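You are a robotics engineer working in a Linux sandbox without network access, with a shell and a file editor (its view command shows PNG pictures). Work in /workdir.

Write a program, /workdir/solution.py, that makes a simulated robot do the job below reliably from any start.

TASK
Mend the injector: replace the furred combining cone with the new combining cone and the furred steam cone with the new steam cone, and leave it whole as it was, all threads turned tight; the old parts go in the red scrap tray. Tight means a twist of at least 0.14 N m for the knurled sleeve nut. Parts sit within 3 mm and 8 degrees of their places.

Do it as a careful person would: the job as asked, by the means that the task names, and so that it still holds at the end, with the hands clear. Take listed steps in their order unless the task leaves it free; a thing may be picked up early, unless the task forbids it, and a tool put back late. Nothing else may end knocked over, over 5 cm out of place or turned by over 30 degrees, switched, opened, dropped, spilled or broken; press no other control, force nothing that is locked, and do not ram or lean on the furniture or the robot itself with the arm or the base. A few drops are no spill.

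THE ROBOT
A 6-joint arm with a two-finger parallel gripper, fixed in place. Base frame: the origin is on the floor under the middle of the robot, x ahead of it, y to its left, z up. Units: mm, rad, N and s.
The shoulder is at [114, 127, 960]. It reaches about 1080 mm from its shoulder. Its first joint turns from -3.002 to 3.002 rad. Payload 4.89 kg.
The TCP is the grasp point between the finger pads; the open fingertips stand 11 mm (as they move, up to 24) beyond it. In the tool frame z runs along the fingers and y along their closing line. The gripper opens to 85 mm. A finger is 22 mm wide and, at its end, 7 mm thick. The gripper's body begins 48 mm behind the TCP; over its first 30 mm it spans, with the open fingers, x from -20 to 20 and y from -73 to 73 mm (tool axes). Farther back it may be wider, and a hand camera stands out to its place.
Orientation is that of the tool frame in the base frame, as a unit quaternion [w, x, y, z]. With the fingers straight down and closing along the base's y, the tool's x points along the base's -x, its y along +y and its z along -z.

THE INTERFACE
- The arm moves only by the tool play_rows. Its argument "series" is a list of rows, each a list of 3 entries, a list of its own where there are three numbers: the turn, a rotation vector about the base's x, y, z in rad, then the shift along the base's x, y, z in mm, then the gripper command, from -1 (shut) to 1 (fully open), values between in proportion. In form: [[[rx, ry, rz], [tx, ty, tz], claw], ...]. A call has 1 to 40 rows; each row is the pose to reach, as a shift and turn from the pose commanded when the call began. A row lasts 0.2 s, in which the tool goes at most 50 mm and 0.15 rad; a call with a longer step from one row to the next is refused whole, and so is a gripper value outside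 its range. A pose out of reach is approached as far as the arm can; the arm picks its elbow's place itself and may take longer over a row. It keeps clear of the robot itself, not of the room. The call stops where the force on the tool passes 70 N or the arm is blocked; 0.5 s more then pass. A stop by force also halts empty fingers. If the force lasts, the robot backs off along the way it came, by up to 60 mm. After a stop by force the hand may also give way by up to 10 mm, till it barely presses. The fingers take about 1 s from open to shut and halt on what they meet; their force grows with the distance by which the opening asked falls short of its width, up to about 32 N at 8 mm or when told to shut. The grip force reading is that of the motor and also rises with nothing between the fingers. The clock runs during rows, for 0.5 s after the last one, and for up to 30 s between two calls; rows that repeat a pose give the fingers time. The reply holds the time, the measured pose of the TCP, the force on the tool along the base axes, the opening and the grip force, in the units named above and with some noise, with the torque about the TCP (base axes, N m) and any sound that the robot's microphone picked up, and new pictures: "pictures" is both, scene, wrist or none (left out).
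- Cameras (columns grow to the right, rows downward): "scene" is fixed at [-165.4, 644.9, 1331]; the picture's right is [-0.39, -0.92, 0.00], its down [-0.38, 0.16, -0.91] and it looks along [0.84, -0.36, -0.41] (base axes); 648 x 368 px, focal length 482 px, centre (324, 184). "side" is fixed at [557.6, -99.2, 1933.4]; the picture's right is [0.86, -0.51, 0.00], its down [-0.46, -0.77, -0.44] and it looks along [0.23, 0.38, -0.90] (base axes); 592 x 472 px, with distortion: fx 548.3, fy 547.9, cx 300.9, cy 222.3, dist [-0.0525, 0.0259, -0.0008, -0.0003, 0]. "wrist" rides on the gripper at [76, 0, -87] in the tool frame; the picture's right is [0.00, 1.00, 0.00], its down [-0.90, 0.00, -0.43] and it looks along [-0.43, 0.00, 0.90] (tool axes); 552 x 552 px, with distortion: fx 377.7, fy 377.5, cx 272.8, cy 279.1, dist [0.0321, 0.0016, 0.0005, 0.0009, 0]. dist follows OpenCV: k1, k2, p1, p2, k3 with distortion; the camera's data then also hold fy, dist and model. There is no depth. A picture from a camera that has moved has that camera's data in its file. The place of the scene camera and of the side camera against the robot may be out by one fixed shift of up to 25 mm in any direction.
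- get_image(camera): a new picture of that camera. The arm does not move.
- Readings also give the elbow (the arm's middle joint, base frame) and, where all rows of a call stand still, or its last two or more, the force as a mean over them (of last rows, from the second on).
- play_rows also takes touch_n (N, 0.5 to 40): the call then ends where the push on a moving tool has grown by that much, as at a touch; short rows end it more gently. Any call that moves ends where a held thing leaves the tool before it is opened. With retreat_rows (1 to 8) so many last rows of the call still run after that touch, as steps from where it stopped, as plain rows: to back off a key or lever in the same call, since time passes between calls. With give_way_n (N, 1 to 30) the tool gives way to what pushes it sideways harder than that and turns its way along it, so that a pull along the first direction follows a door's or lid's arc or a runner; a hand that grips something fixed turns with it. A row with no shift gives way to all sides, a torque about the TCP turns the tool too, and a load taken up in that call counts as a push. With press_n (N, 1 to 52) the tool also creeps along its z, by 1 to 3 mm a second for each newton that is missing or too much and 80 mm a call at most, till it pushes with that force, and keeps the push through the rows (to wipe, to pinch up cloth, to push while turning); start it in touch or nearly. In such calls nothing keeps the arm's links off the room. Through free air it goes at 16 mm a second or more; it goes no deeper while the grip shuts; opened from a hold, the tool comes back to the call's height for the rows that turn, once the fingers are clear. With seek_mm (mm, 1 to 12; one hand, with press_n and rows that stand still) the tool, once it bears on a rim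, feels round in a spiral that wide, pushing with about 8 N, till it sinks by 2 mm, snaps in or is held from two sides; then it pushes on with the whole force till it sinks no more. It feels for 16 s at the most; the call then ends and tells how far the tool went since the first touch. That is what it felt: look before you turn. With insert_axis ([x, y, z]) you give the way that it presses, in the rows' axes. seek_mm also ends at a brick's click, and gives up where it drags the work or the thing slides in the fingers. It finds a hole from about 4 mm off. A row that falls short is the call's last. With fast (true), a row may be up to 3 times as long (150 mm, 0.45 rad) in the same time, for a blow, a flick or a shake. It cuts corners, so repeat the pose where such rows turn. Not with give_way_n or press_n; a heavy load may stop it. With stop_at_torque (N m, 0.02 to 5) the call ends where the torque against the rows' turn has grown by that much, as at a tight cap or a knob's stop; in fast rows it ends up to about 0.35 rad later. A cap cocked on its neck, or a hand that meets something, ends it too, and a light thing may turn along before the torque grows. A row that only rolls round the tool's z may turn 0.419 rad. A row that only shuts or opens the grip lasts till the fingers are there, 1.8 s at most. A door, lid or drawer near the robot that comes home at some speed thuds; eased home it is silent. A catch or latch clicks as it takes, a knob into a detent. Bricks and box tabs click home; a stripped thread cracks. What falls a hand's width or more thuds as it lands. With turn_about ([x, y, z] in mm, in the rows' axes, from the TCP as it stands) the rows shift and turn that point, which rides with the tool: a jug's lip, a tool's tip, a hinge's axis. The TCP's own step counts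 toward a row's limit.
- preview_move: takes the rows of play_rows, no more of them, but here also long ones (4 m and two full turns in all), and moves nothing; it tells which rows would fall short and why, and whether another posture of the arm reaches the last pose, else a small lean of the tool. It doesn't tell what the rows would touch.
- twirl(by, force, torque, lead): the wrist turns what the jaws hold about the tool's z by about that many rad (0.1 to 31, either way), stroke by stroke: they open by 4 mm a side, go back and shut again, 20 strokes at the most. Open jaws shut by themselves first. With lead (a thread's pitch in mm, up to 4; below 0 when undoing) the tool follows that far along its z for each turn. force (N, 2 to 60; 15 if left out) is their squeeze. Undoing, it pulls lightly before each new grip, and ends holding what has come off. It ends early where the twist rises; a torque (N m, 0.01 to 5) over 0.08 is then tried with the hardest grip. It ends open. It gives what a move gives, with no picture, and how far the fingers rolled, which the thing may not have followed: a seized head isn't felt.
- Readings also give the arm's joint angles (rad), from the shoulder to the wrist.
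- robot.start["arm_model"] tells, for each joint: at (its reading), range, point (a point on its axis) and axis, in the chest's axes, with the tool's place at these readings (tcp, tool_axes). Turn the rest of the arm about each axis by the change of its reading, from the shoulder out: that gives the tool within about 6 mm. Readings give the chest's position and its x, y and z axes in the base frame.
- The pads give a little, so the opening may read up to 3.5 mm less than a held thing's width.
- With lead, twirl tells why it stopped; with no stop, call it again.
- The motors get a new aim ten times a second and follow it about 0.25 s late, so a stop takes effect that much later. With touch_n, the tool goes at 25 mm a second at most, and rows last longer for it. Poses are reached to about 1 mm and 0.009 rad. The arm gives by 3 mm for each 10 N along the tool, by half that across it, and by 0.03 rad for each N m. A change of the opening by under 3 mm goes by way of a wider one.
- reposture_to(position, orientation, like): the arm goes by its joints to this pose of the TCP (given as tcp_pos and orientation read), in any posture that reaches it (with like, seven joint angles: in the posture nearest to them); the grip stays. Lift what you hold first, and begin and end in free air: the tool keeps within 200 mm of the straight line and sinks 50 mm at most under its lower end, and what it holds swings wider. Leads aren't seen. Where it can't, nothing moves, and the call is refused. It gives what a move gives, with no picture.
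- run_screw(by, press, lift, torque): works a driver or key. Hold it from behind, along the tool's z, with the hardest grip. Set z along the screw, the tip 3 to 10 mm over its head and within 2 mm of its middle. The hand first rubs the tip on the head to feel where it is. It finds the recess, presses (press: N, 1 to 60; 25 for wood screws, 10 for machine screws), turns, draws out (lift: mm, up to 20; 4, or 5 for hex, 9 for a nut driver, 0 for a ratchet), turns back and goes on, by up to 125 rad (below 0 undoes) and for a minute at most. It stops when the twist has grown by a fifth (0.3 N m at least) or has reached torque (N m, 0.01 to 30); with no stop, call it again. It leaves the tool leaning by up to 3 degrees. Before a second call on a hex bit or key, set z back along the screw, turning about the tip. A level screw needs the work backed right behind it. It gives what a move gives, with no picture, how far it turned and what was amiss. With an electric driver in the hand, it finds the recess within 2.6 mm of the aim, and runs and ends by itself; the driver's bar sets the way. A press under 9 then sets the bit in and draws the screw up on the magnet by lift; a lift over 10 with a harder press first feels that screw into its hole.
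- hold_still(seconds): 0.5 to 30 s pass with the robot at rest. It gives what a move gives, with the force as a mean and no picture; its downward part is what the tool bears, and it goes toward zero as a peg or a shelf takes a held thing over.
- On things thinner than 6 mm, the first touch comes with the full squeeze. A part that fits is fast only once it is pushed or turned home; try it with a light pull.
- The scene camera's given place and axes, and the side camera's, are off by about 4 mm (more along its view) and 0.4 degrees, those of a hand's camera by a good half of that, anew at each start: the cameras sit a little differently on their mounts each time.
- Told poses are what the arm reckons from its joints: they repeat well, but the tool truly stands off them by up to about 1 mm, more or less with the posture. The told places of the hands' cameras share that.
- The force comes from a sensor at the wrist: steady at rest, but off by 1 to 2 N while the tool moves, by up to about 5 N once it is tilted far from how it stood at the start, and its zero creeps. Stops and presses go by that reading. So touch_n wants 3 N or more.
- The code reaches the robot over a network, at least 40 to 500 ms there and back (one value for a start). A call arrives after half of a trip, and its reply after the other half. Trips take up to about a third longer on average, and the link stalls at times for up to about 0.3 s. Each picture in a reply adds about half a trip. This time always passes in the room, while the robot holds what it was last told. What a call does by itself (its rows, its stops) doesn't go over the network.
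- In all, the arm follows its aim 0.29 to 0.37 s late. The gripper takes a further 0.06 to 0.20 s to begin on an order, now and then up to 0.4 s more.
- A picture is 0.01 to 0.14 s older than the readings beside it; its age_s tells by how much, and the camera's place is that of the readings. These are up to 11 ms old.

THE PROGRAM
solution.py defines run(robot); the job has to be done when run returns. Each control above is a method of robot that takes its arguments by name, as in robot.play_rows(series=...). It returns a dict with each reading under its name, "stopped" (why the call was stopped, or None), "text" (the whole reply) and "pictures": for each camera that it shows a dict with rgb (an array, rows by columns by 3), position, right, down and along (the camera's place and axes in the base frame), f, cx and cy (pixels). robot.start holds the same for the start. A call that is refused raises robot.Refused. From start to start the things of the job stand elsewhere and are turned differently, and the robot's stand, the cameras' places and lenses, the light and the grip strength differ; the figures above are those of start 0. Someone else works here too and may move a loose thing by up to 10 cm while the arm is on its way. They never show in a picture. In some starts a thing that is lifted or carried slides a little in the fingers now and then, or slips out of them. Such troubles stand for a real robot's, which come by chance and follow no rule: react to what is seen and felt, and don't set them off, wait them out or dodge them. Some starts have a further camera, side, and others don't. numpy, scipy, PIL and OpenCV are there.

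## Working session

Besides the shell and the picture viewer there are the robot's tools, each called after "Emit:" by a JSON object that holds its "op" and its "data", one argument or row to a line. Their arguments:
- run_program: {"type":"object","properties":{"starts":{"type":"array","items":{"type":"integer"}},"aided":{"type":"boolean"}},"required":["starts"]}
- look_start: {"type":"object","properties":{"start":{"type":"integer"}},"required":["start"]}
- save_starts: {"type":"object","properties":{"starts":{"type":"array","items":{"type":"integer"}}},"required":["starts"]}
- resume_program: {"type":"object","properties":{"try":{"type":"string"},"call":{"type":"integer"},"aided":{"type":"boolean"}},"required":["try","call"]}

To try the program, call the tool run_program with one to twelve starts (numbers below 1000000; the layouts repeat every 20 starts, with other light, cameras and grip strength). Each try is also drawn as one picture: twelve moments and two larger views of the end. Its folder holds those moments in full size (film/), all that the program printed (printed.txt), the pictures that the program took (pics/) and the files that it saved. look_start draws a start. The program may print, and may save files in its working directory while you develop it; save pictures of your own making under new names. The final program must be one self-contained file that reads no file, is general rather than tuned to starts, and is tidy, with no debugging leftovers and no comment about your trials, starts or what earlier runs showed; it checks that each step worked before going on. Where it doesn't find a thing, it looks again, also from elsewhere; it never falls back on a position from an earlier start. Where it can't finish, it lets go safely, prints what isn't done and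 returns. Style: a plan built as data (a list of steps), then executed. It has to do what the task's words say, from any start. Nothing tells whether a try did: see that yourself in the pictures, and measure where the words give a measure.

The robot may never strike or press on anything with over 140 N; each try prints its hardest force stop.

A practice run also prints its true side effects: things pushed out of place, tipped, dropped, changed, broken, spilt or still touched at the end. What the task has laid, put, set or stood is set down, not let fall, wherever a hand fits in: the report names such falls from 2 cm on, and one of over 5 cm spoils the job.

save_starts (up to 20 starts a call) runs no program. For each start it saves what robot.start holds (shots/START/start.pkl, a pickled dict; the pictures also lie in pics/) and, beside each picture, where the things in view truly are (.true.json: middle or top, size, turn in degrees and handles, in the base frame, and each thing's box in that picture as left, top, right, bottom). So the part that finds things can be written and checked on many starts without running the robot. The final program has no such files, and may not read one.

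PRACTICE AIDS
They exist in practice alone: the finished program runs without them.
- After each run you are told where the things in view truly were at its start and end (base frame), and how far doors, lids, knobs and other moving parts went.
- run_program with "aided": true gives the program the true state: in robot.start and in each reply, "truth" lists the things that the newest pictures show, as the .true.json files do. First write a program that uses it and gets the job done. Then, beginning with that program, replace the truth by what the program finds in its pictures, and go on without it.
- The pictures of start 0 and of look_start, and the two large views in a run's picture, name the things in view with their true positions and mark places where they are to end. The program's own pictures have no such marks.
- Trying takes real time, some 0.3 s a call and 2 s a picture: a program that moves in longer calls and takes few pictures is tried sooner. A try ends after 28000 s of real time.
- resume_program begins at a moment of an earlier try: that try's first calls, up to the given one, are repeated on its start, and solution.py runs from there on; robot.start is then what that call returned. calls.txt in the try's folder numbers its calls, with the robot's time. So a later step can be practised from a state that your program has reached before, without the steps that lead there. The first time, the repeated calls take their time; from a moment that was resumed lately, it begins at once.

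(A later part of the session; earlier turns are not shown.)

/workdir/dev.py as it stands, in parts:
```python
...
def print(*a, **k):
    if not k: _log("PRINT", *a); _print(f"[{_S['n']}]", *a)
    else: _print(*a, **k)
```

View /workdir/runs/036_start101/film.png

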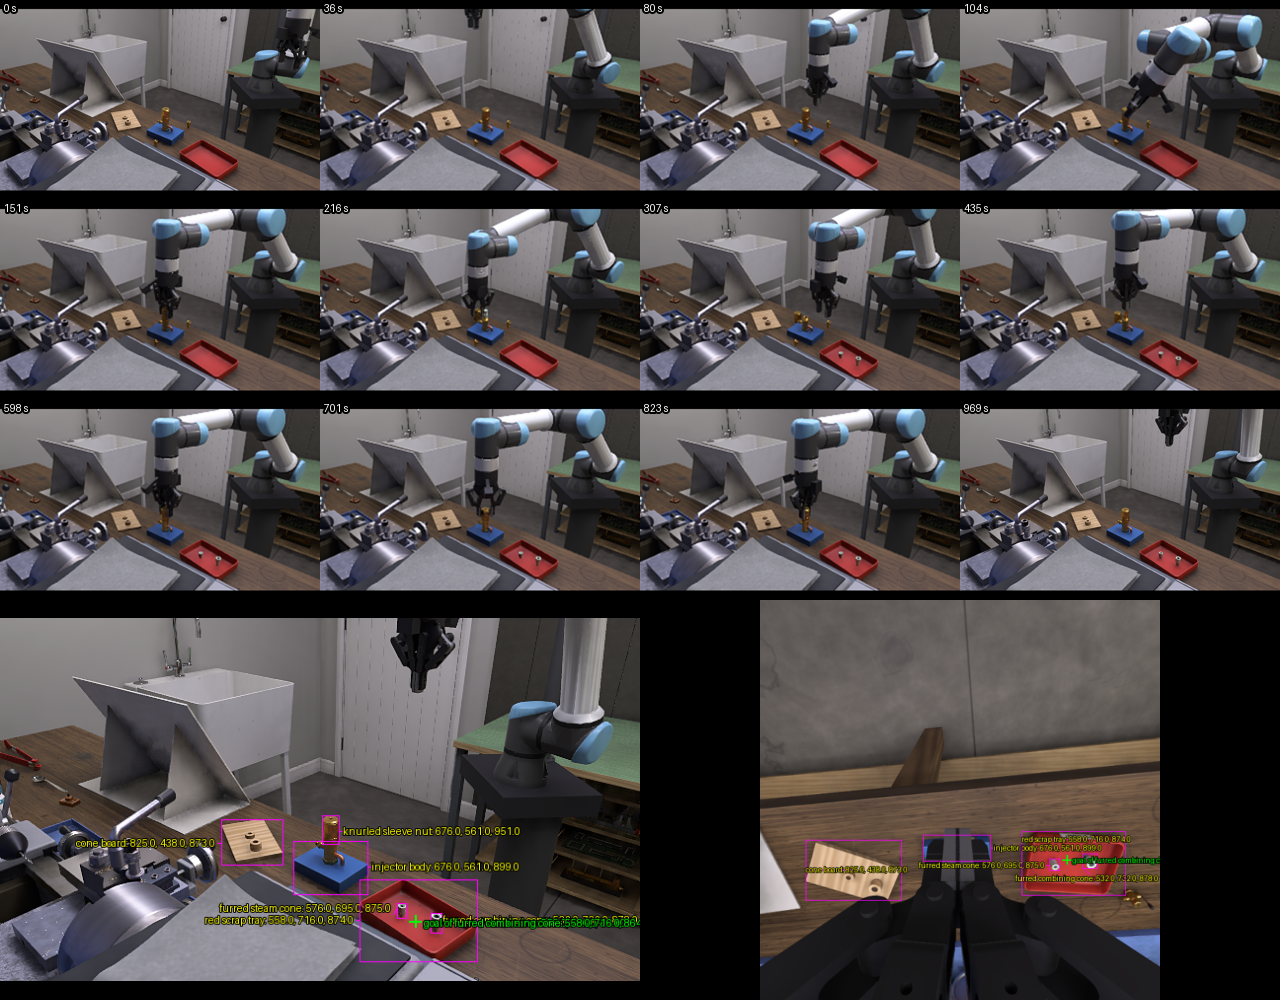

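```bash
cd /workdir && sed -n 420,430p src/6_job.py && cat src/7_plan.py && cat src/4_arm.py && sed -n 1,110p src/1_model.py
```

```text
            if self.reach.posture(highest).slack < 3:
                self.draw_nearer()
            self.bench.top = self.feel_top(self.stack[-1].shape.seat + 45) - self.bench.height


# ---------------------------------------------------------------- the plan

Step = namedtuple("Step", "text action arguments")

PLAN = [
    Step("find the injector and map the bench", Job.find_bench, ()),
    Step("calibrate the wrist camera", Job.calibrate, ()),
    Step("find the new combining cone", Job.locate, (NEW_COMBINING,)),
    Step("find the new steam cone", Job.locate, (NEW_STEAM,)),
    Step("unscrew the sleeve nut and stand it aside", Job.park, (NUT,)),
    Step("put the furred steam cone in the scrap tray", Job.scrap, (OLD_STEAM,)),
    Step("put the furred combining cone in the scrap tray", Job.scrap, (OLD_COMBINING,)),
    Step("fit the new combining cone", Job.fit, (NEW_COMBINING,)),
    Step("fit the new steam cone", Job.fit, (NEW_STEAM,)),
    Step("screw the sleeve nut on tight", Job.screw_on, (NUT,)),
    Step("take the hand clear", Job.withdraw, ()),
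]


def carry_out(job, step):
    """Try a step until it has worked, looking afresh after each mishap; tells whether it has."""
    for attempt in range(ATTEMPTS):
        try:
            if attempt:
                job.regroup()
            step.action(job, *step.arguments)
            return True
        except Mishap as mishap:
            print(f"{step.text}: {mishap}")
    return False


def run(robot):
    job = Job(robot)
    *steps, closing_step = PLAN
    while steps and carry_out(job, steps[0]):
        steps.pop(0)
    if not carry_out(job, closing_step):
        steps.append(closing_step)
    if steps:
        print("Not done: " + "; ".join(step.text for step in steps))
    else:
        print("The injector is mended.")
# ---------------------------------------------------------------- the arm

Posture = namedtuple("Posture", "slack turn roll joints")
Load = namedtuple("Load", "part hold")


class Reach:
    """The arm's kinematics in closed form, with its sizes taken from the robot's own model."""
    NEAREST = 270  # with the forearm's end any nearer, the elbow swings back into the robot's body

    def __init__(self, start):
        model = start["arm_model"]
        points, axes = np.array(model["point"]), np.array(model["axis"])
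        base, shoulder, _, elbow, forearm, wrist, flange = points
        self.origin = np.array(start["chest position"]) + base @ np.array(start["chest axes"])
        self.length = sum(np.linalg.norm(np.cross(link, axes[1])) for link in (elbow - shoulder, forearm - elbow))
        self.offset = (wrist - base) @ axes[1]
        self.link = abs((flange - wrist) @ axes[5])
        self.hand = (np.array(model["tcp"]) - wrist) @ axes[6]
        self.roll_limit = model["range"][6][1]

    def posture(self, tool):
        """Reach to spare, first and last joint angle, and the places of the three wrist joints."""
        x, z = tool.axes[..., 0], tool.axes[..., 2]
        wrist = tool.tcp - self.hand * z - self.origin
        radius = np.maximum(np.hypot(wrist[..., 0], wrist[..., 1]), self.offset)
        turn = heading(wrist) - np.arcsin(self.offset / radius)
        side = level(turn + np.pi / 2)
        inward = unit(np.cross(side, z))
        forearm = wrist + self.link * inward - self.offset * side
        roll = np.arctan2((np.cross(inward, x) * z).sum(axis=-1), (inward * x).sum(axis=-1))
        joints = self.origin + np.stack([wrist, wrist + self.link * inward, forearm], axis=-2)
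        slack = np.minimum(self.length - np.linalg.norm(forearm, axis=-1),
                           np.linalg.norm(forearm[..., :2], axis=-1) - self.NEAREST)
        return Posture(slack, turn, roll, joints)

    def above(self, tool, rise):
        """The pose raised by rise, or by as much as the arm can reach."""
        while rise > 0 and self.posture(shifted(tool, UP * rise)).slack < 3:
            rise -= 2
        return shifted(tool, UP * rise)

    def blendable(self, tool):
        """A pose as place, tilt and yaw; the yaw is wound so that the wrist stays in its range."""
        swing = np.cross(-UP, tool.axes[:, 2])
        tilt = swing / np.sinc(np.arccos(np.clip(-tool.axes[2, 2], -1, 1)) / np.pi)
        yaw = heading(Rotation.from_rotvec(-tilt).apply(tool.axes[:, 1])) - np.pi / 2
        posture = self.posture(tool)
        wound = posture.turn - posture.roll
        return np.array([*tool.tcp, *tilt[:2], wound + wrap(yaw - wound)])


def path_through(corners):
    """Tool poses, one row of motion apart, through blendable poses; it lingers at each corner."""
    states = []
    for start, end in zip(corners, corners[1:]):
        change = end - start
        rows = int(np.ceil(max(np.linalg.norm(change[:3]) / 36, (np.hypot(*change[3:5]) + abs(change[5])) / 0.135)))
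        if rows:
            states += list(np.linspace(start, end, rows + 1)[1:]) + [end]
    states = np.array(states or corners[-1:])
    tilts = Rotation.from_rotvec(np.pad(states[:, 3:5], ((0, 0), (0, 1)))).as_matrix()
    return ToolPose(states[:, :3], tilts @ tool_axes(states[:, 5]))


class Arm:
    """The robot's controls, the newest readings and what the hand holds."""
    STILL = (np.zeros(3), np.zeros(3))
    GIVE = 0.3  # mm for each N along the tool

    def __init__(self, robot):
        self.robot, self.reading = robot, robot.start
        self.claw, self.load = 1.0, None
        self.eye = (np.array(robot.start["pictures"]["wrist"]["position"]) - self.tool.tcp) @ self.tool.axes
        self.aim = self.tool.tcp  # where the TCP was last told to be; friction and loads keep it a little off that

    @property
    def tool(self):
        w, x, y, z = self.reading["orientation"]
        return ToolPose(np.array(self.reading["tcp_pos"], float), Rotation.from_quat([x, y, z, w]).as_matrix())

    @property
    def opening(self):
        return self.reading["gripper_width"]

    def command(self, control, **arguments):
        """Make one call; gives why it stopped early, or None."""
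        try:
            self.reading = getattr(self.robot, control)(**arguments)
        except self.robot.Refused as refusal:
            raise Mishap(f"a move was refused ({refusal})") from refusal
        return self.reading["stopped"]

    def play(self, rows, **options):
        series = [[np.asarray(turn).tolist(), np.asarray(shift).tolist(), self.claw] for turn, shift in rows]
        stopped = self.command("play_rows", series=series, **options)
        self.aim = self.tool.tcp if stopped else self.aim + series[-1][1]
        if self.load and stopped:
            self.command("hold_still", seconds=0.6)
        if self.load and not self.spans(self.load.hold, 4):
            part, hold = self.load
            self.set_opening(hold.jaws)
            raise Mishap(f"the {part.name} slipped out of the fingers")
        return stopped

    def spans(self, hold, tolerance):
        return abs(self.opening - hold.width) < tolerance

    def follow(self, path):
        while len(path.tcp):
            start = self.tool
            turns = Rotation.from_matrix(path.axes[:40] @ start.axes.T).as_rotvec()
            count = np.append(np.linalg.norm(turns, axis=1) > 2.8, True).argmax()
            if stopped := self.play(zip(turns[:count], path.tcp[:count] - start.tcp)):
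                raise Mishap(f"a move was stopped ({stopped})")
            if np.linalg.norm(self.tool.tcp - path.tcp[count - 1]) > 8:
                raise Mishap("the arm fell short of its goal")
            path = entry(path, slice(count, None))

    def slide_to(self, goal, step, **options):
        """Line up with the goal, then go straight up or down to it; gives why it stopped, or None."""
        start = self.tool
        turn, shift = Rotation.from_matrix(goal.axes @ start.axes.T).as_rotvec(), goal.tcp - start.tcp
        count = int(np.clip(np.ceil(abs(shift[2]) / step), 1, 38))
        return self.play([(turn, shift * (1, 1, share)) for share in np.linspace(0, 1, count + 1)], **options)

    def feel_to(self, goal, step):
        """Go down to the goal unless something is touched; tells whether it was."""
        return self.slide_to(goal, step, touch_n=TOUCH_FORCE) is not None

    def press(self, force, **options):
        self.play([self.STILL] * 6, press_n=force, insert_axis=[0, 0, -1], **options)
        self.aim = np.append(self.aim[:2], self.tool.tcp[2] - force * self.GIVE)

    def set_opening(self, opening):
        self.load, claw = None, float(np.clip(opening / 42.5 - 1, -1, 1))
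        if claw != self.claw:
            self.claw = claw
            self.play([self.STILL])

    def roll(self, start, angle, rise, rows, **options):
        """Aim at a start, then turn the hand about the upright while it rises; gives why it stopped, or None."""
        return self.play([(UP * angle * share, start + UP * rise * share - self.aim)
                          for share in np.linspace(0, 1, rows)], **options)

    def gives_to_pull(self):
        """Pull lightly upwards; the hand stays up only if what it holds comes along."""
        before = self.tool.tcp[2]
        self.play([(np.zeros(3), UP * rise) for rise in (1.2, 2.4, 3.6)])
        if self.tool.tcp[2] > before + 2:
            return True
        self.play([(np.zeros(3), -UP * 3.6)])
        return False

    def picture(self):
        self.play([self.STILL], pictures="wrist")
        return self.reading["pictures"]["wrist"]


"""Mend the injector: swap both furred cones for the new ones and screw the sleeve nut tight again.

The job is the list PLAN at the end of this file. Everything is found with the wrist camera, which
is calibrated on the injector itself; heights are confirmed by touch. Lengths are in mm, angles in
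rad. A part's pose is the middle of its head's face and its axis, from the head towards the tip.
"""
import itertools
from collections import namedtuple
from dataclasses import dataclass
from functools import cached_property, lru_cache

import cv2
import numpy as np
from scipy.optimize import least_squares
from scipy.spatial.transform import Rotation

UP = np.array([0.0, 0.0, 1.0])
Pose = namedtuple("Pose", "at axis")
ToolPose = namedtuple("ToolPose", "tcp axes")


class Mishap(Exception):
    """Something did not go as planned; the step can be tried again after a fresh look."""


# ---------------------------------------------------------------- the things of the job

@dataclass(frozen=True)
class Shape:
    """A turned part. Profiles and rings are (depth below the head's face, radius)."""
    pieces: tuple       # convex stretches of the profile, the head first
    rings: tuple        # circular edges that show on the head's face
    seat: float         # height of the head's face over the bench when the part is home
    depths: tuple = ()  # how far the fingertips may reach down the upright head, best first
    sag: float = 0.0    # how steeply the axis points down when the part lies on its side

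    @property
    def head(self):
        return self.pieces[0][-1][0]

    @property
    def radius(self):
        return self.pieces[0][-1][1]

    @property
    def length(self):
        return self.pieces[-1][-1][0]

    @property
    def width(self):
        return 2 * self.radius


SLEEVE = Shape(pieces=(((0, 11.3), (2.3, 13.5), (42, 13.6)),),
               rings=((0, 11.3), (0, 3.0)), seat=112, depths=(32, 24, 16))
COMBINING = Shape(pieces=(((0, 7.0), (0.5, 7.5), (13, 7.5)), ((13, 5.2), (20, 5.2), (28, 3.3))),
                  rings=((0, 7.0), (0, 5.0), (1.2, 3.9)), seat=92, depths=(11, 9, 7), sag=0.26)
STEAM = Shape(pieces=(((0, 4.9), (1.2, 6.0), (15, 6.0)), ((15, 3.6), (22, 2.2))),
              rings=((0, 4.9), (0, 3.8), (1.4, 2.4), (1.2, 6.0)), seat=107, depths=(12, 9, 7))
CASTING = Shape(pieces=(((0, 9.0), (3, 11.5), (53, 13.0)),),
                rings=((0, 9.0), (0, 6.4), (1.2, 5.3)), seat=79, depths=(15,))
BRANCHES = Shape(pieces=(((0, 9.0), (84, 9.0)),), rings=(), seat=54)  # they run along the injector's base

Part = namedtuple("Part", "name shape colour")
BODY = Part("injector body", CASTING, "brass")
NUT = Part("sleeve nut", SLEEVE, "brass")
OLD_STEAM = Part("furred steam cone", STEAM, "furred")
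OLD_COMBINING = Part("furred combining cone", COMBINING, "furred")
NEW_STEAM = Part("new steam cone", STEAM, "brass")
NEW_COMBINING = Part("new combining cone", COMBINING, "brass")
PARTS = (NUT, OLD_STEAM, OLD_COMBINING, NEW_STEAM, NEW_COMBINING)

Slab = namedtuple("Slab", "name colour length width height")
TRAY = Slab("scrap tray", "red", 150, 110, 28)
BASE = Slab("injector base", "blue", 110, 80, 26)
BOARD = Slab("cone board", "pale", 150, 90, 10)
TRAY_FLOOR = 4
TRAY_WALL = 4.5
BOARD_SOCKETS = ((0, 10, 21), (45, 11.5, 26))  # (place along the board, radius, height)
LEDGE = 30                                     # height of the rim of the lathe's blue chip tray
TALL = 300                                     # height given to whatever is not recognised

STROKE = 4.4          # how far the hand turns the nut between two grips
THREAD_LEAD = 0.16    # mm that the nut travels for each rad
SCREWING_PUSH = 3     # mm by which the hand aims below the nut that it screws down
MOST_STROKES = 14
SNUG_TORQUE = 0.08    # N m at which quick turning gives way to slow tightening
TIGHT_TORQUE = 0.19   # N m; the job asks for 0.14 at least
LAST_NIP = 0.1        # a further turn that makes up for the hand's springing back at a stop
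TOUCH_FORCE = 4       # N
SEATING_FORCE = 8     # N
HOVER = 52            # height over a grip from which the hand comes straight down
JAW_GAP = 8           # by how much the fingers open wider than what they pass
FLOOR_GAP = 1.5       # between the fingertips and the surface on which a part lies
MOST_CANT = 0.9       # largest angle between fingers and cone at which it can still be fitted
LEAST_CLARITY = 0.07
LEAST_OVERLAP = 0.73
ATTEMPTS = 8


# ---------------------------------------------------------------- geometry

def unit(vector):
    return vector / np.linalg.norm(vector, axis=-1, keepdims=True)


def level(angle):
    """Horizontal unit vector(s) with the given heading."""
    return np.stack([np.cos(angle), np.sin(angle), np.zeros_like(angle, dtype=float)], axis=-1)
```

```bash
cd /workdir && cut -c1-170 runs/036_start101/calls.txt | sed -n 180,216p; ls runs/036_start101/pics | tr '\n' ' '; ls runs/036_start101/film; cat build.sh; ls; cat mont.py
```

```text
180 436.8 s play_rows
181 438.4 s play_rows
182 440.3 s play_rows
183 442.9 s play_rows
184 444.9 s play_rows
185 449.2 s play_rows
186 450.4 s play_rows
187 453.3 s play_rows
188 454.5 s play_rows
189 456.9 s play_rows
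190 458.1 s play_rows
191 462.3 s play_rows
192 463.5 s play_rows
193 465.6 s play_rows
194 470.6 s play_rows
195 471.8 s play_rows
196 475.8 s play_rows
197 477.5 s play_rows
198 479.1 s play_rows
199 482.3 s play_rows
200 488.5 s play_rows
201 492.3 s play_rows
202 496.5 s play_rows
203 498.2 s hold_still
204 500.4 s play_rows
205 504.2 s play_rows
206 506.2 s play_rows
207 508.2 s play_rows
208 509.7 s play_rows
209 514.3 s play_rows
210 516.3 s play_rows
211 518.2 s play_rows
212 519.8 s play_rows
213 524.4 s play_rows
214 526.1 s play_rows
215 528.1 s play_rows
216 529.9 s play_rows
000_scene.json 000_scene.png 000_side.json 000_side.png 000_wrist.json 000_wrist.png 004_wrist.json 004_wrist.png 006_wrist.json 006_wrist.png 009_wrist.json 009_wrist.png 012_wrist.json 012_wrist.png 014_wrist.json 014_wrist.png 017_wrist.json 017_wrist.png 019_wrist.json 019_wrist.png 022_wrist.json 022_wrist.png 026_wrist.json 026_wrist.png 029_wrist.json 029_wrist.png 031_wrist.json 031_wrist.png 034_wrist.json 034_wrist.png 037_wrist.json 037_wrist.png 039_wrist.json 039_wrist.png 048_wrist.json 048_wrist.png 051_wrist.json 051_wrist.png 054_wrist.json 054_wrist.png 057_wrist.json 057_wrist.png 060_wrist.json 060_wrist.png 063_wrist.json 063_wrist.png 067_wrist.json 067_wrist.png 123_wrist.json 123_wrist.png 130_wrist.json 130_wrist.png 138_wrist.json 138_wrist.png 141_wrist.json 141_wrist.png 148_wrist.json 148_wrist.png 156_wrist.json 156_wrist.png 159_wrist.json 159_wrist.png 161_wrist.json 161_wrist.png 164_wrist.json 164_wrist.png 166_wrist.json 166_wrist.png 170_wrist.json 170_wrist.png 193_wrist.json 193_wrist.png 195_wrist.json 195_wrist.png 197_wrist.json 197_wrist.png 200_wrist.json 200_wrist.png 203_wrist.json 203_wrist.png 226_wrist.json 226_wrist.png 228_wrist.json 228_wrist.png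 230_wrist.json 230_wrist.png 233_wrist.json 233_wrist.png 236_wrist.json 236_wrist.png 313_wrist.json 313_wrist.png 315_wrist.json 315_wrist.png 318_wrist.json 318_wrist.png 320_wrist.json 320_wrist.png 322_wrist.json 322_wrist.png 328_wrist.json 328_wrist.png 363_wrist.json 363_wrist.png 366_wrist.json 366_wrist.png 368_wrist.json 368_wrist.png 370_wrist.json 370_wrist.png 373_wrist.json 373_wrist.png 00_0s.png
01_36s.png
02_80s.png
03_104s.png
04_151s.png
05_216s.png
06_307s.png
07_435s.png
08_598s.png
09_701s.png
10_823s.png
11_969s.png
#!/bin/bash
cd /workdir; cat src/[1-7]*.py > solution.py
for x in "$@"; do cat $x.py >> solution.py; done
python3 -c "import ast;ast.parse(open('solution.py').read())" && wc -l solution.py
a.out
b.out
body.py
build.sh
cases.pkl
cases2.pkl
dev.py
dev_020.py
e1.py
e10.py
e11.py
e2.py
e3.py
e4.py
e5.py
e6.py
e7.py
e8.py
e9.py
exp_t.py
fault.py
fault2.py
fault3.py
fault4.py
fault5.py
final_a.py
final_b.py
final_c.py
lg
mont.py
o0.txt
o1.txt
off.py
p1.py
p2.py
pics
probe.py
runs
shots
solution.py
src
src_017
src_020
src_022
src_024
src_025
start0
t1.py
t2.py
t20.out
t20.py
t21.py
t22.py
t23.py
t24.py
t25.py
t26.py
t27.py
t28.py
t29.py
t3.py
t30.py
t31.py
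t32.py
t33.py
t34.py
t35.py
t36.py
t37.py
t38.py
t4.py
t40.py
t41.py
t42.py
t43.py
t44.py
t45.py
t46.py
t47.py
t5.py
t50.py
t51.py
t52.py
t52_0.out
t52_1.out
t53.py
t54.py
t55.py
t56.py
t57.py
t58.py
t6.py
t60.py
t61.py
t7.py
tools.py
unused.py
viz
xlib.py
import sys,cv2,numpy as np
run=sys.argv[1]; ims=[]
for n in sys.argv[2:]:
    im=cv2.resize(cv2.imread(f'runs/{run}/pics/{int(n):03d}_wrist.png'),(400,400)); cv2.putText(im,n,(5,20),0,0.7,(0,255,255),2); ims.append(im)
while len(ims)%4: ims.append(np.zeros_like(ims[0]))
cv2.imwrite('viz/m.png',np.vstack([np.hstack(ims[i:i+4]) for i in range(0,len(ims),4)]))
```

```bash
cd /workdir && cat probe.py; echo ------; cat dev.py; echo ------; cat lg; echo -----; cat src/5_planner.py; ls runs | tail -40 | tr '\n' ' '
```

```text
def _probe(self):
    face = self.injector + UP * SLEEVE.seat
    hold = straight_hold(27.2, 30)
    grasp = self.planner.upright(hold, face, 1.0)
    self.arm.set_opening(hold.jaws); self.go(self.reach.above(grasp, HOVER)); self.arm.slide_to(grasp, 4); self.arm.set_opening(0)
    h = self.arm.tool.tcp[2]; held = 0; r0 = self.reach.posture(self.arm.tool).roll
    for tq in (0.12, 0.145, 0.17, 0.195, 0.22):
        if not self.turn_nut(h - 3, 0.45, 40, stop_at_torque=tq): break
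        held = tq
        self.grip_anew(h, self.reach.posture(self.arm.tool).roll - r0)
    print("PROBE held", held)
    self.arm.set_opening(hold.jaws); self.rise()
PLAN.insert(-1, Step("probe", _probe, ()))
------


# ================================================================ development logging
import pickle as _pk, time as _tm
np.set_printoptions(precision=2, suppress=True, linewidth=220)
_S = {"n": 0, "truth": {}, "job": None, "t": 0}
def _log(*a):
    with open("log.txt", "a") as f: print(*a, file=f)
def _fmt(x):
    if isinstance(x, (Part, Slab)): return x.name
    if isinstance(x, Shape): return f"shape{x.length}"
    if isinstance(x, ToolPose):
        if x.tcp.ndim > 1: return f"path[{len(x.tcp)}]"
        return f"<{x.tcp.round(1)} yaw{np.degrees(heading(x.axes[:,1])-np.pi/2):.0f} tilt{np.degrees(np.arccos(np.clip(-x.axes[2,2],-1,1))):.0f}>"
    if isinstance(x, View): return f"v{x._n}"
    if isinstance(x, Hold): return f"Hold({x.at.round(2)},{np.degrees(x.cant):.1f}deg,w{x.width})"
    if isinstance(x, (list, tuple)): return "(" + ", ".join(map(_fmt, x[:7])) + ")"
    if isinstance(x, (float, np.floating)): return f"{x:.3f}"
    if isinstance(x, Area) or (isinstance(x, np.ndarray) and x.size > 12): return ""
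    if isinstance(x, (Job, Planner, Bench, Arm)) or callable(x): return ""
    return str(x)
def _trace(owner, name, enter=False):
    f = owner[name] if isinstance(owner, dict) else getattr(owner, name)
    def g(*a, **k):
        if enter: _log(f"== {name}", _fmt(a))
        t = _tm.process_time(); r = f(*a, **k)
        if not enter: _log(f"   . {name}", _fmt(a), "->", _fmt(r), f"[{_tm.process_time()-t:.1f}s]" if _tm.process_time()-t > 0.5 else "")
        return r
    owner.__setitem__(name, g) if isinstance(owner, dict) else setattr(owner, name, g)
for _n in ("spot_rings", "triangulate", "solve_mount", "fit_part", "find_bench_height", "right_way_round"): _trace(globals(), _n)
for _n in ("grasp", "upright", "placement", "stroke"): _trace(Planner, _n)
_trace(View, "share")
for _n in ("pick", "survey", "sight_injector", "inspect", "set_down", "bring_onto_injector", "check_seated", "drag_clear", "draw_nearer", "regroup", "withdraw"): _trace(Job, _n, True)
for _n in ("feel_top", "last_look"): _trace(Job, _n)
_view_init = View.__init__
def _vi(self, picture, tool, opening, optics):
    _view_init(self, picture, tool, opening, optics); self._n = _S["n"]
    _pk.dump(dict(pic={**picture, "rgb": cv2.imencode(".png", picture["rgb"])[1]}, tool=tuple(tool), opening=opening, mount=optics.mount.copy(), cast=optics.cast, truth=dict(_S["truth"])), open(f"v{self._n}.pkl", "wb"))
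View.__init__ = _vi
_adopt = Job.adopt
def _ad(self, bench):
    _adopt(self, bench)
    _log("   . bench", bench.height, {s.name: p and (p.centre[:2].round(1).tolist(), round(float(np.degrees(p.yaw)))) for s, p in bench.slabs.items()}, [p.top.round().tolist() for p in bench.loose], "mount", self.optics.mount * [1, 1, 1, 1e3, 1e3, 1e3], "views", [v._n for v in bench.views])
Job.adopt = _ad
_route = Planner.route
def _rt(self, goal):
    p = _route(self, goal); r = self.room(p, (self.arm.opening,))
    if self.arm.load and len(p.tcp) > 2: _log("   . carry rows", len(p.tcp), "top", p.tcp[:, 2].max().round())
    if r.min() < 3: _log("   ! route room", r.min().round(0), "at", r.argmin(), "of", len(r))
    return p
Planner.route = _rt
_room = Planner.grasp
def _gr(self, shape, pose, most, shun=None):
    g = _room(self, shape, pose, most, shun)
    if g is None: return g
    h = hold_of(g, shape, pose)
    _log("   . room", self.room(ToolPose(g.tcp[None], g.axes[None]), (h.width, h.jaws), middle(shape, pose), HOVER), _fmt(h))
    return g
Planner.grasp = _gr
_cmd = Arm.command
def _c(self, control, **k):
    r = _cmd(self, control, **k); R = self.reading; _S["n"] += 1
    o = {a: b for a, b in k.items() if a not in ("series", "insert_axis")}
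    tr = ""
    if R.get("pictures") and R.get("truth"):
        _S["truth"].update({t["name"]: t for t in R["truth"]})
        if self.load:
            for t in R["truth"]:
                if t["name"].endswith(self.load.part.name):
                    _log("   . TRUE HOLD middle", ((np.array(t["centre"]) - self.tool.tcp) @ self.tool.axes).round(1), "believed", (self.load.hold.at + self.load.hold.axis * self.load.part.shape.length / 2).round(1), "tilt", t["tilt"], "believed", round(float(np.degrees(np.arccos(np.clip(-held_pose(self.tool, self.load.hold).axis[2], -1, 1))))))
        tr = "|| " + " ".join(f"[{t['name'].replace(' cone','').replace('knurled sleeve ','').replace('combining','comb')} {t['centre']} t{t['tilt']}]" for t in R["truth"] if t["name"].endswith(("cone", "sleeve nut", "injector body")) and "centre" in t)
    extra = " ".join(l for l in R["text"].split("\n") if not l.startswith(("chest", "elbow", "joint", "orient", "t:", "tcp", "ft_", "gripper", "grasp", "mean", "stopped", "pictures", "wrist")))[:260]
    _log(f"{_S['n']} t{R['t']:.0f} {control[:4]}{len(k.get('series', ''))} {o or ''} {_fmt(self.tool)} roll{R['joint angles'][-1]:.2f} w{R['gripper_width']} F{R['ft_force']} T{R['ft_torque'][2]}", ("STOP " + r[:70]) if r else "", extra, tr)
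    return r
Arm.command = _c
_co = carry_out
def carry_out(job, step):
    _log("#####", step.text); return _co(job, step)
_print = print
def print(*a, **k):
    if not k: _log("PRINT", *a); _print(f"[{_S['n']}]", *a)
    else: _print(*a, **k)
------
#!/usr/bin/env python3
# lg run from to [t]  -> compact log
import sys,re,glob
run,a,b=sys.argv[1],int(sys.argv[2]),int(sys.argv[3]); opt=sys.argv[4] if len(sys.argv)>4 else ''
n=0
for l in open(f'/workdir/runs/{run}/log.txt'):
    l=l.rstrip(); m=re.match(r'(\d+) t',l)
    if m: n=int(m[1])
    if not a<=n<=b: continue
    if m:
        l,_,tr=l.partition('||')
        l=l.replace("{'pictures': 'wrist'}",'PIC').replace('the force on the tool changed by as much as was ask','touch').replace('stopped in ','').replace("{'touch_n': 4}",'T4')
        if 'q' in opt and not any(k in l for k in ('STOP','press','T4')) and not ('PIC' in l and 't' in opt): continue
        if 'q' in opt and re.search(r' 120[3-6]\.|  ?124[3-6]\.',l) and 'STOP' not in l: continue
        if 'f' not in opt: l=re.sub(r' F\[.*?\]','',l)
        if 't' in opt:
            key=sys.argv[5] if len(sys.argv)>5 else ''
            l+=' '.join(x for x in re.findall(r'\[[a-z ]+ \[.*?\] t\d+\]',tr) if key in x).replace('.0','')
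    elif 'q' in opt and any(k in l for k in ('spot_rings','. upright')): continue
    l=re.sub(r'fit_part \(\((v\d+).*?\), ([a-z ]+),.*->',r'fit_part \1 \2 ->',l)
    l=re.sub(r' +',' ',l).replace('(, ','(').replace('[ ','[')
    print(l[:230])
-----
# ---------------------------------------------------------------- choosing poses and ways

ALL_ROUND = np.arange(0, 2 * np.pi, np.pi / 12)
STEEPEST_LEAN = 0.8
WRIST_SHELL = 62 * np.vstack([spokes(UP, 8), 0.7 * (spokes(UP, 8) - UP), -UP])

Grips = namedtuple("Grips", "tools width stretch drawback")  # stretch: how far down the part the pads are to bear


def fingers_at(points, axes, aside, width):
    """Tool poses whose fingertips' edge, shut to this width, runs through the points, aside of its middle."""
    return ToolPose(points - axes[..., 0] * aside[:, None] - axes[..., 2] * fingertip(width), axes)


def upright_grips(shape, pose):
    """Ways to grip a standing part; the middle of the pads is best."""
    leans = (0, 0.17, -0.17, 0.35, -0.35, 0.55, -0.55)
    yaw, lean, depth, aside = grid(ALL_ROUND, leans, shape.depths, (0, 6, -6)).T
    tools = fingers_at(pose.at + depth[:, None] * pose.axis, tool_axes(yaw, lean), aside, shape.width)
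    return Grips(tools, shape.width, (0, shape.head), np.abs(aside) / 10)


def side_grips(shape, pose):
    """Ways to grip the sides of a part that lies or stands on its face; near the face is best."""
    yaws, leans = heading(pose.axis) + np.array([0, np.pi]), STEEPEST_LEAN * np.linspace(-1, 1, 9)
    rolls = ALL_ROUND[:12] if is_on_end(pose) else (0, 0.2, -0.2, 0.4, -0.4)
    yaw, lean, roll, depth = grid(yaws, leans, rolls, shape.head * np.array([0.1, 0.35, 0.55, 0.75, 1, 1.3])).T
    axes = Rotation.from_rotvec(roll[:, None] * pose.axis).as_matrix() @ tool_axes(yaw, lean)
    points = pose.at + depth[:, None] * pose.axis - 9 * UP
    tools = fingers_at(points, axes, PAD_HALF_WIDTH * np.sign(lean.round(3)), shape.width)
    tools = kept_above(tools, underside(shape, pose), shape.width + JAW_GAP)
    return Grips(tools, shape.width, (0, shape.head), depth / 20)


def end_grips(shape, pose):
    """Ways to grip a lying part by its two ends, for when it lies against a wall."""
    yaws = heading(pose.axis) + grid((np.pi / 2, -np.pi / 2), (0, 0.2, -0.2)).sum(axis=1)
    yaw, lean, aside = grid(yaws, (0, 0.12, -0.12), np.arange(-7.5, 8, 1.5)).T
    tools = fingers_at(middle(shape, pose) - UP * shape.radius, tool_axes(yaw, lean), aside, shape.length)
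    tools = kept_above(tools, underside(shape, pose), shape.length)
    drawback = 3 + (aside / 4) ** 2 + 8 * np.abs(np.cos(yaw - heading(pose.axis)))
    return Grips(tools, shape.length, (shape.length, shape.length), drawback)


class Planner:
    """Rates candidate tool poses by the room they leave and picks the best."""

    def __init__(self, arm, reach, bench):
        self.arm, self.reach, self.bench = arm, reach, bench

    def room(self, tools, openings, target=None, headroom=0):
        """Per pose: the least margin to the things about, to full stretch and to the wrist's stop."""
        hand = hand_points(*map(round, openings))
        posture = self.reach.posture(tools)
        shells = (posture.joints[:, :, None] + WRIST_SHELL).reshape(len(tools.tcp), -1, 3)
        padding = np.append(hand[:, 2] < -15, np.ones(shells.shape[1])).astype(np.float32)
        clearances = []
        for first in range(0, len(shells), 200):
            (tcp, axes), shell = entry(tools, slice(first, first + 200)), shells[first:first + 200]
            points = np.concatenate([tcp[:, None] + hand @ axes.transpose(0, 2, 1), shell], axis=1, dtype=np.float32)
            points[..., 2] -= 7 * padding
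            clearances.append((self.bench.clearance(points, target) - 3 * padding).min(axis=1))
        slack = self.reach.posture(shifted(tools, UP * headroom)).slack
        return np.min([np.concatenate(clearances), slack - 5,
                       100 * (self.reach.roll_limit - 0.1 - np.abs(posture.roll))], axis=0)

    def ease(self, tools, room):
        """A mild liking for ample room and for a wrist that is unwound and has little to turn."""
        roll, present = self.reach.posture(tools).roll, self.reach.posture(self.arm.tool).roll
        return 0.03 * np.minimum(room, 30) - 0.15 * (np.abs(roll) + np.abs(roll - present))

    def route(self, goal):
        """The shortest of a few ways up, round and down again that keeps clear; a load stays over the bench."""
        ends = np.array([self.reach.blendable(self.arm.tool), self.reach.blendable(goal)])
        injector = self.bench.slabs[BASE].centre
        open_air = injector - 200 * level(heading(injector))

        def cost(path):
            tightness = np.maximum(18 - self.room(shifted(path, -UP * 22), (self.arm.opening,), headroom=22), 0)
            overhang = np.maximum(60 - self.bench.area.look_up(self.bench.depth, path.tcp), 0)
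            return len(path.tcp) + 0.02 * (tightness ** 2).sum() + 0.03 * bool(self.arm.load) * overhang.sum()

        ways = []
        for rise in (0, 130, 180, 240, 340):
            raised = ends.copy()
            raised[:, 2] = np.maximum(raised[:, 2], self.bench.height + rise)
            ways += [raised, raised[:1], raised[1:]]
            for pull in (0.3, 0.7):
                pulled = raised.copy()
                pulled[:, :2] += pull * (open_air[:2] - raised[:, :2])
                ways += [pulled, [raised[0], *pulled, raised[1]]]
        return min((path_through([ends[0], *way, ends[1]]) for way in ways), key=cost)

    def vantages(self, target, count):
        """Poses from which the camera sees the target unhindered, from differing sides."""
        yaw, lean, *offset = grid(ALL_ROUND[::2], (0, 0.3, -0.3, 0.55, -0.55), (30, 75), (0, 50, -50), (75, 120)).T
        axes = tool_axes(yaw, lean)
        tools = ToolPose(target - np.einsum("nij,jn->ni", axes, offset), axes)
        sights = tools.tcp + axes @ self.arm.eye - target
        room = self.room(shifted(tools, -UP * 22), (self.arm.opening,), headroom=22)
        merit = (np.minimum(room, 18) / 4 + np.minimum(self.bench.sight_room(target + sights, target), 14) / 6
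                 - np.linalg.norm(sights, axis=1) / 100 - np.abs(lean) + self.ease(tools, room))
        for _ in range(count):
            best = merit.argmax()
            yield entry(tools, best)
            merit -= 3 * np.maximum(1 - np.linalg.norm(unit(sights) - unit(sights[best]), axis=1) / 0.75, 0)

    def rate(self, grips, shape, pose, most_cant, least_room):
        """Merit of each grip: room for the hand, pad on the head, and few new grips needed to get the cant down."""
        tools, width, stretch, drawback = grips
        along = (pose.at + np.linspace(*stretch, 30)[:, None] * pose.axis - tools.tcp[:, None]) @ tools.axes
        inside = fingertip(width) - along[..., 2]
        gripped = ((np.abs(along[..., 0]) < PAD_HALF_WIDTH) & (inside > 1) & (inside < PAD_LENGTH)).mean(axis=1)
        cant = np.arccos(np.clip(tools.axes[..., 2] @ pose.axis, -1, 1))
        regrips = sum(cant > limit for limit in set(np.maximum(most_cant, (0, MOST_CANT, MOST_CANT + np.pi / 2))))
        room = self.room(tools, (width, width + JAW_GAP), middle(shape, pose), HOVER)
        merit = (np.where(room > 0, np.minimum(room, 4.5), 2 * room - 6) + 4 * np.minimum(gripped, 0.7)
                 - 1.5 * cant - 0.5 * (cant > 0.05) - 4 * regrips
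                 - drawback - 8 * np.abs(tools.axes[:, 2, 1]) + self.ease(tools, room))
        return np.where((room > least_room) & (gripped > 0.25), merit, -np.inf)

    def grasp(self, shape, pose, most_cant, balked=None):
        """The best way to grip a part from above, or None; after a grip that balked, a roomy one across it."""
        kinds = [upright_grips] if is_upright(pose) else [side_grips] if is_on_end(pose) else [side_grips, end_grips]
        options = []
        for grips in (kind(shape, pose) for kind in kinds):
            merit = self.rate(grips, shape, pose, most_cant, 0 if balked else -6)
            if balked:
                merit -= 8 * (np.abs(grips.tools.axes[..., 1] @ balked.axes[:, 1]) > 0.85)
            options.append((merit.max(), entry(grips.tools, merit.argmax())))
        merit, tool = max(options, key=lambda option: option[0])
        return tool if merit > -np.inf else None

    def stroke(self, shape, pose):
        """Where to put the shut fingertips on a part, and how to draw them, to drag it into the open."""
        yaw, aside, bearing = grid(ALL_ROUND, (0, 4, -4, 7, -7), heading(pose.axis) + ALL_ROUND[::2]).T
        centre, along = middle(shape, pose), level(heading(pose.axis))
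        over_head = crest(shape, pose) - pose.axis * (1, 1, 0) * (shape.length - shape.head) / 2
        starts, strokes = fingers_at(over_head, tool_axes(yaw), aside, 0), 25 * level(bearing)
        moves = 0.3 * strokes + 0.7 * np.outer(strokes @ along, along)  # sideways it only rolls a little
        room = np.minimum(*[self.room(shifted(starts, way - 2 * UP), (0,), centre, HOVER) for way in (0, strokes)])
        track = centre + np.multiply.outer((0.3, 0.6, 1), moves)
        freedom = np.minimum(*[self.bench.clearance(track + end * shape.length * along, centre) for end in (0.5, -0.5)])
        merit = 5 * np.minimum(room, 1.5) + freedom.mean(axis=0) - np.abs(aside) / 4 + self.ease(starts, room)
        return entry(starts, merit.argmax()), strokes[merit.argmax()]

    def upright(self, hold, at, sweep=0.0):
        """The best pose that stands what is held at a place, with room to turn it by sweep."""
        yaw, turned = grid(ALL_ROUND, np.linspace(0, sweep, 9 if sweep else 1)).T
        tools = carrying(hold, Pose(at, -UP), level(yaw + turned))
        room = self.room(tools, (hold.jaws,), at, HOVER / 2)
        merit = (np.minimum(room, 6) + self.ease(tools, room)).reshape(len(ALL_ROUND), -1).min(axis=1)
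        return entry(tools, np.flatnonzero(turned == 0)[merit.argmax()])

    def spare_spots(self, count):
        """Points on the bare bench, near the injector and within easy reach, with much room round them."""
        near = self.bench.slabs[BASE].centre
        places = near + grid(*[np.arange(-300, 301, 8)] * 2, [0])
        slack = self.reach.posture(ToolPose(places + UP * (SLEEVE.length + HOVER), tool_axes(heading(places)))).slack
        merit = (np.minimum(self.bench.bare_radius(places), 42) + 3 * np.minimum(slack - 10, 0)
                 + np.minimum(self.bench.area.look_up(self.bench.depth, places), 100) / 6
                 - np.linalg.norm(places - near, axis=1) / 20)
        spots = []
        for _ in range(count):
            spots.append(places[merit.argmax()])
            merit[np.linalg.norm(places - spots[-1], axis=1) < 32] = -np.inf
        return spots

    def placement(self, spots):
        """The best tool pose to set what is held on one of the spots: standing, else handy for the next grip."""
        shape, hold, options = self.arm.load.part.shape, self.arm.load.hold, []
        for (rank, spot), angle in itertools.product(enumerate(spots), ALL_ROUND):
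            ways = ((-UP, 3, tool_axes(angle)),
                    (level(angle), 0, tool_axes(angle + np.pi, -STEEPEST_LEAN)),
                    (-level(angle), 0, tool_axes(angle, -STEEPEST_LEAN)),
                    (UP, -20, tool_axes(angle, -STEEPEST_LEAN)))
            for axis, liking, next_axes in ways:
                tool = carrying(hold, resting(shape, spot, axis, spot[2]), level(angle + np.pi / 2))
                if -tool.axes[2, 2] > np.cos(MOST_CANT):
                    options.append((*tool, spot + UP * 16 - 24 * next_axes[:, 2], next_axes, liking - 0.1 * rank))
        tcp, axes, next_tcp, next_axes, liking = map(np.array, zip(*options))
        tools = kept_above(ToolPose(tcp, axes), spots[0][2], hold.jaws)
        room = self.room(tools, (hold.width, hold.jaws), headroom=HOVER)
        next_room = self.room(ToolPose(next_tcp, next_axes), (shape.width + JAW_GAP,), headroom=HOVER)
        merit = (2 * np.minimum(room, 4) + np.clip(next_room, -10, 20) / 3 + liking
                 - 0.2 * (tools.tcp - tcp)[:, 2] + self.ease(tools, room))
        return entry(tools, merit.argmax())


030_start66 030_start67 030_start68 030_start69 030_start70 030_start71 030_start72 030_start73 030_start74 030_start75 030_start76 030_start77 031_start73 032_start78 032_start79 032_start80 032_start81 032_start82 032_start83 032_start84 032_start85 032_start86 032_start87 032_start88 032_start89 033_start79 034_start79 035_start86 036_start100 036_start101 036_start90 036_start91 036_start92 036_start93 036_start94 036_start95 036_start96 036_start97 036_start98 036_start99 
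```

```bash
cd /workdir && cat > solution.py <<'EOF'
import numpy as np
def show(tag, r):
    print(tag, 't', r['t'], 'tcp', r['tcp_pos'], 'F', r['ft_force'], 'T', r['ft_torque'], 'w', r['gripper_width'], 'joints', r['joint angles'], 'STOP', r['stopped'])
    print('   ', ' | '.join(l for l in r['text'].split('\n') if not l.startswith(("chest", "elbow", "joint", "orient", "t:", "tcp", "ft_", "gripper", "grasp")))[:500])
    for t in r.get('truth') or []:
        if any(k in t['name'] for k in ('nut', 'body')): print('    TRUE', t['name'], t.get('centre'), t.get('tilt'), t.get('turn'))
def run(robot):
    r = robot.start; show('start', r)
    r = robot.play_rows(series=[[[0,0,0],[0,0,0],-1]], pictures='both'); show('pic', r)
    j0 = r['joint angles'][-1]
    for k in range(3):
        rows = [[[0,0,-4.4*s],[0,0,(-0.6 if k==0 else 0)-0.7*s],-1] for s in np.linspace(0,1,40)]
        r = robot.play_rows(series=rows, stop_at_torque=0.08, pictures='both'); show('turn', r)
        back = r['joint angles'][-1]-j0
        c = 37/42.5-1
        r = robot.play_rows(series=[[[0,0,0],[0,0,0],c]], pictures='both'); show('open', r)
        r = robot.play_rows(series=[[[0,0,back*s],[0,0,0],c] for s in np.linspace(0,1,int(abs(back)/0.38)+2)]); show('back', r)
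        r = robot.play_rows(series=[[[0,0,0],[0,0,0],-1]]); show('shut', r)
EOF
```

```text
(no output)
```

Emit:
{"op": "resume_program", "data": {
  "try": "036_start101",
  "call": 204,
  "aided": true
}}

```text
start 101: the program ran to its end; ended at 535 s after 13 calls; force stops 0; side effects: ij nut is still touched; picture: runs/037_start101/film.png
truly, at the start (base frame, mm): injector body middle [675.0, 556.0, 899.0], turned -41.0 degrees; new combining cone middle [581.0, 506.0, 874.0], turned -52.0 degrees; new steam cone middle [712.0, 614.0, 871.0], turned 24.0 degrees; knurled sleeve nut middle [675.0, 556.0, 951.0], turned -41.0 degrees; red scrap tray top [558.0, 716.0, 864.0], turned 126.0 degrees; red scrap tray middle [558.0, 716.0, 874.0], turned -54.0 degrees
truly, at the end (base frame, mm): injector body middle [675.0, 557.0, 899.0], turned -41.0 degrees; new combining cone middle [674.0, 557.0, 938.0], turned -67.0 degrees; new steam cone middle [674.0, 557.0, 956.0], turned 24.0 degrees; knurled sleeve nut middle [675.0, 557.0, 955.0], turned -82.0 degrees; furred combining cone middle [532.0, 732.0, 878.0], turned -26.0 degrees; furred steam cone middle [576.0, 695.0, 875.0], turned 4.0 degrees; red scrap tray top [558.0, 716.0, 864.0], turned 126.0 degrees; cone board middle [825.0, 438.0, 873.0], turned -74.0 degrees; red scrap tray middle [558.0, 716.0, 874.0], turned -54.0 degrees; cross slide handwheel middle [870.0, 731.0, 998.0], turned to 0.0 degrees (shut 0.0, open 360.0); large carriage handwheel middle [883.0, 766.0, 918.0], turned to -0.0 degrees (shut 0.0, open 360.0); feed lever middle [948.0, 706.0, 930.0], turned to 0.0 degrees (shut 0.0, open 50.0); union nut middle [537.0, 863.0, 888.0], turned -33.0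 degrees; whistle valve middle [538.0, 862.0, 875.0], turned -33.0 degrees; tool post lever middle [917.0, 812.0, 1101.0], turned to 0.0 degrees (shut 0.0, open 90.0); top slide middle [947.0, 816.0, 1038.0], slid to -0.0 (shut -8.0, open 30.0)
truly, parts that move: cross slide handwheel turns from 0 (shut) to 360 (open) degrees: 0 at the start, 0 to 0 on the way, 0 at the end; large carriage handwheel turns from 0 (shut) to 360 (open) degrees: -0 at the start, -0 to -0 on the way, -0 at the end; feed lever turns from 0 (shut) to 50 (open) degrees: 0 at the start, 0 to 0 on the way, 0 at the end; tool post lever turns from 0 (shut) to 90 (open) degrees: 0 at the start, 0 to 0 on the way, 0 at the end; top slide slides from -8 (shut) to 30 (open) mm: -0 at the start, -0 to -0 on the way, -0 at the end; direction switch turns from -45 (shut) to 45 (open) degrees: 45 at the start, 45 to 45 on the way, 45 at the end; cross slide slides from -20 (shut) to 12 (open) mm: 0 at the start, 0 to 0 on the way, 0 at the end; red stop button slides from 0 (shut) to 5 (open) mm: -0 at the start, -0 to -0 on the way, -0 at the end
RUE union nut [537.0, 863.0, 888.0] 0 None
open t 520.4 tcp [675.2, 554.4, 961.8] F [0.2, 0.3, -0.6] T [-0.02, 0.03, 0.02] w 37.2 joints [0.571, 0.866, 0.0, 0.789, 1.665, 1.569, 3.058] STOP None
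    mean force: [-0.37, 0.5, -0.58]
    TRUE injector body [675.0, 557.0, 899.0] 0 None
    TRUE knurled sleeve nut [675.0, 557.0, 955.0] 0 None
    TRUE union nut [537.0, 863.0, 888.0] 0 None
back t 522.7 tcp [675.3, 554.5, 961.7] F [0.1, 0.2, -0.3] T [-0.02, 0.01, 0.04] w 37.2 joints [0.569, 0.873, 0.0, 0.771, 1.648, 1.564, 1.883] STOP None
    
    TRUE injector body [675.0, 557.0, 899.0] 0 None
    TRUE knurled sleeve nut [675.0, 557.0, 955.0] 0 None
    TRUE union nut [537.0, 863.0, 888.0] 0 None
shut t 524.2 tcp [675.2, 554.7, 961.7] F [0.4, 0.1, -0.3] T [0.01, 0.01, 0.02] w 28.0 joints [0.571, 0.876, 0.0, 0.766, 1.642, 1.567, 1.883] STOP None
    mean force: [0.16, -0.03, -0.02]
    TRUE injector body [675.0, 557.0, 899.0] 0 None
    TRUE knurled sleeve nut [675.0, 557.0, 955.0] 0 None
    TRUE union nut [537.0, 863.0, 888.0] 0 None
turn t 527.6 tcp [673.7, 555.2, 961.5] F [-5.3, 1.4, -0.1] T [0.08, -0.02, 0.06] w 28.0 joints [0.571, 0.869, 0.0, 0.78, 1.653, 1.567, 3.063] STOP None
    out of reach, approached as far as the arm can: row 12 (row 12: joint 6 at its end (1 is at the shoulder); short by 1.0 mm and 0.07 rad)
    TRUE injector body [675.0, 557.0, 899.0] 0 None
    TRUE knurled sleeve nut [675.0, 556.0, 955.0] 0 None
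    TRUE union nut [537.0, 863.0, 888.0] 0 None
open t 530.3 tcp [673.6, 555.3, 961.6] F [0.7, 0.0, 0.1] T [0.02, 0.08, 0.01] w 37.7 joints [0.572, 0.869, 0.0, 0.78, 1.655, 1.567, 3.065] STOP None
    mean force: [0.33, -0.22, 0.06]
    TRUE injector body [675.0, 557.0, 899.0] 0 None
    TRUE knurled sleeve nut [675.0, 557.0, 955.0] 0 None
    TRUE union nut [537.0, 863.0, 888.0] 0 None
back t 532.6 tcp [675.8, 554.1, 961.4] F [-0.3, 0.1, -0.7] T [-0.01, -0.06, 0.03] w 37.7 joints [0.569, 0.876, 0.0, 0.77, 1.644, 1.566, 1.88] STOP None
    
    TRUE injector body [675.0, 557.0, 899.0] 0 None
    TRUE knurled sleeve nut [675.0, 557.0, 955.0] 0 None
    TRUE union nut [537.0, 863.0, 888.0] 0 None
shut t 534.4 tcp [675.4, 554.1, 961.5] F [-2.5, -0.5, -0.1] T [0.01, -0.1, 0.02] w 27.6 joints [0.569, 0.874, 0.0, 0.77, 1.644, 1.566, 1.881] STOP None
    mean force: [-1.33, -0.37, -0.42]
    TRUE injector body [675.0, 557.0, 899.0] 0 None
    TRUE knurled sleeve nut [675.0, 557.0, 955.0] 0 None
    TRUE union nut [537.0, 863.0, 888.0] 0 None
```

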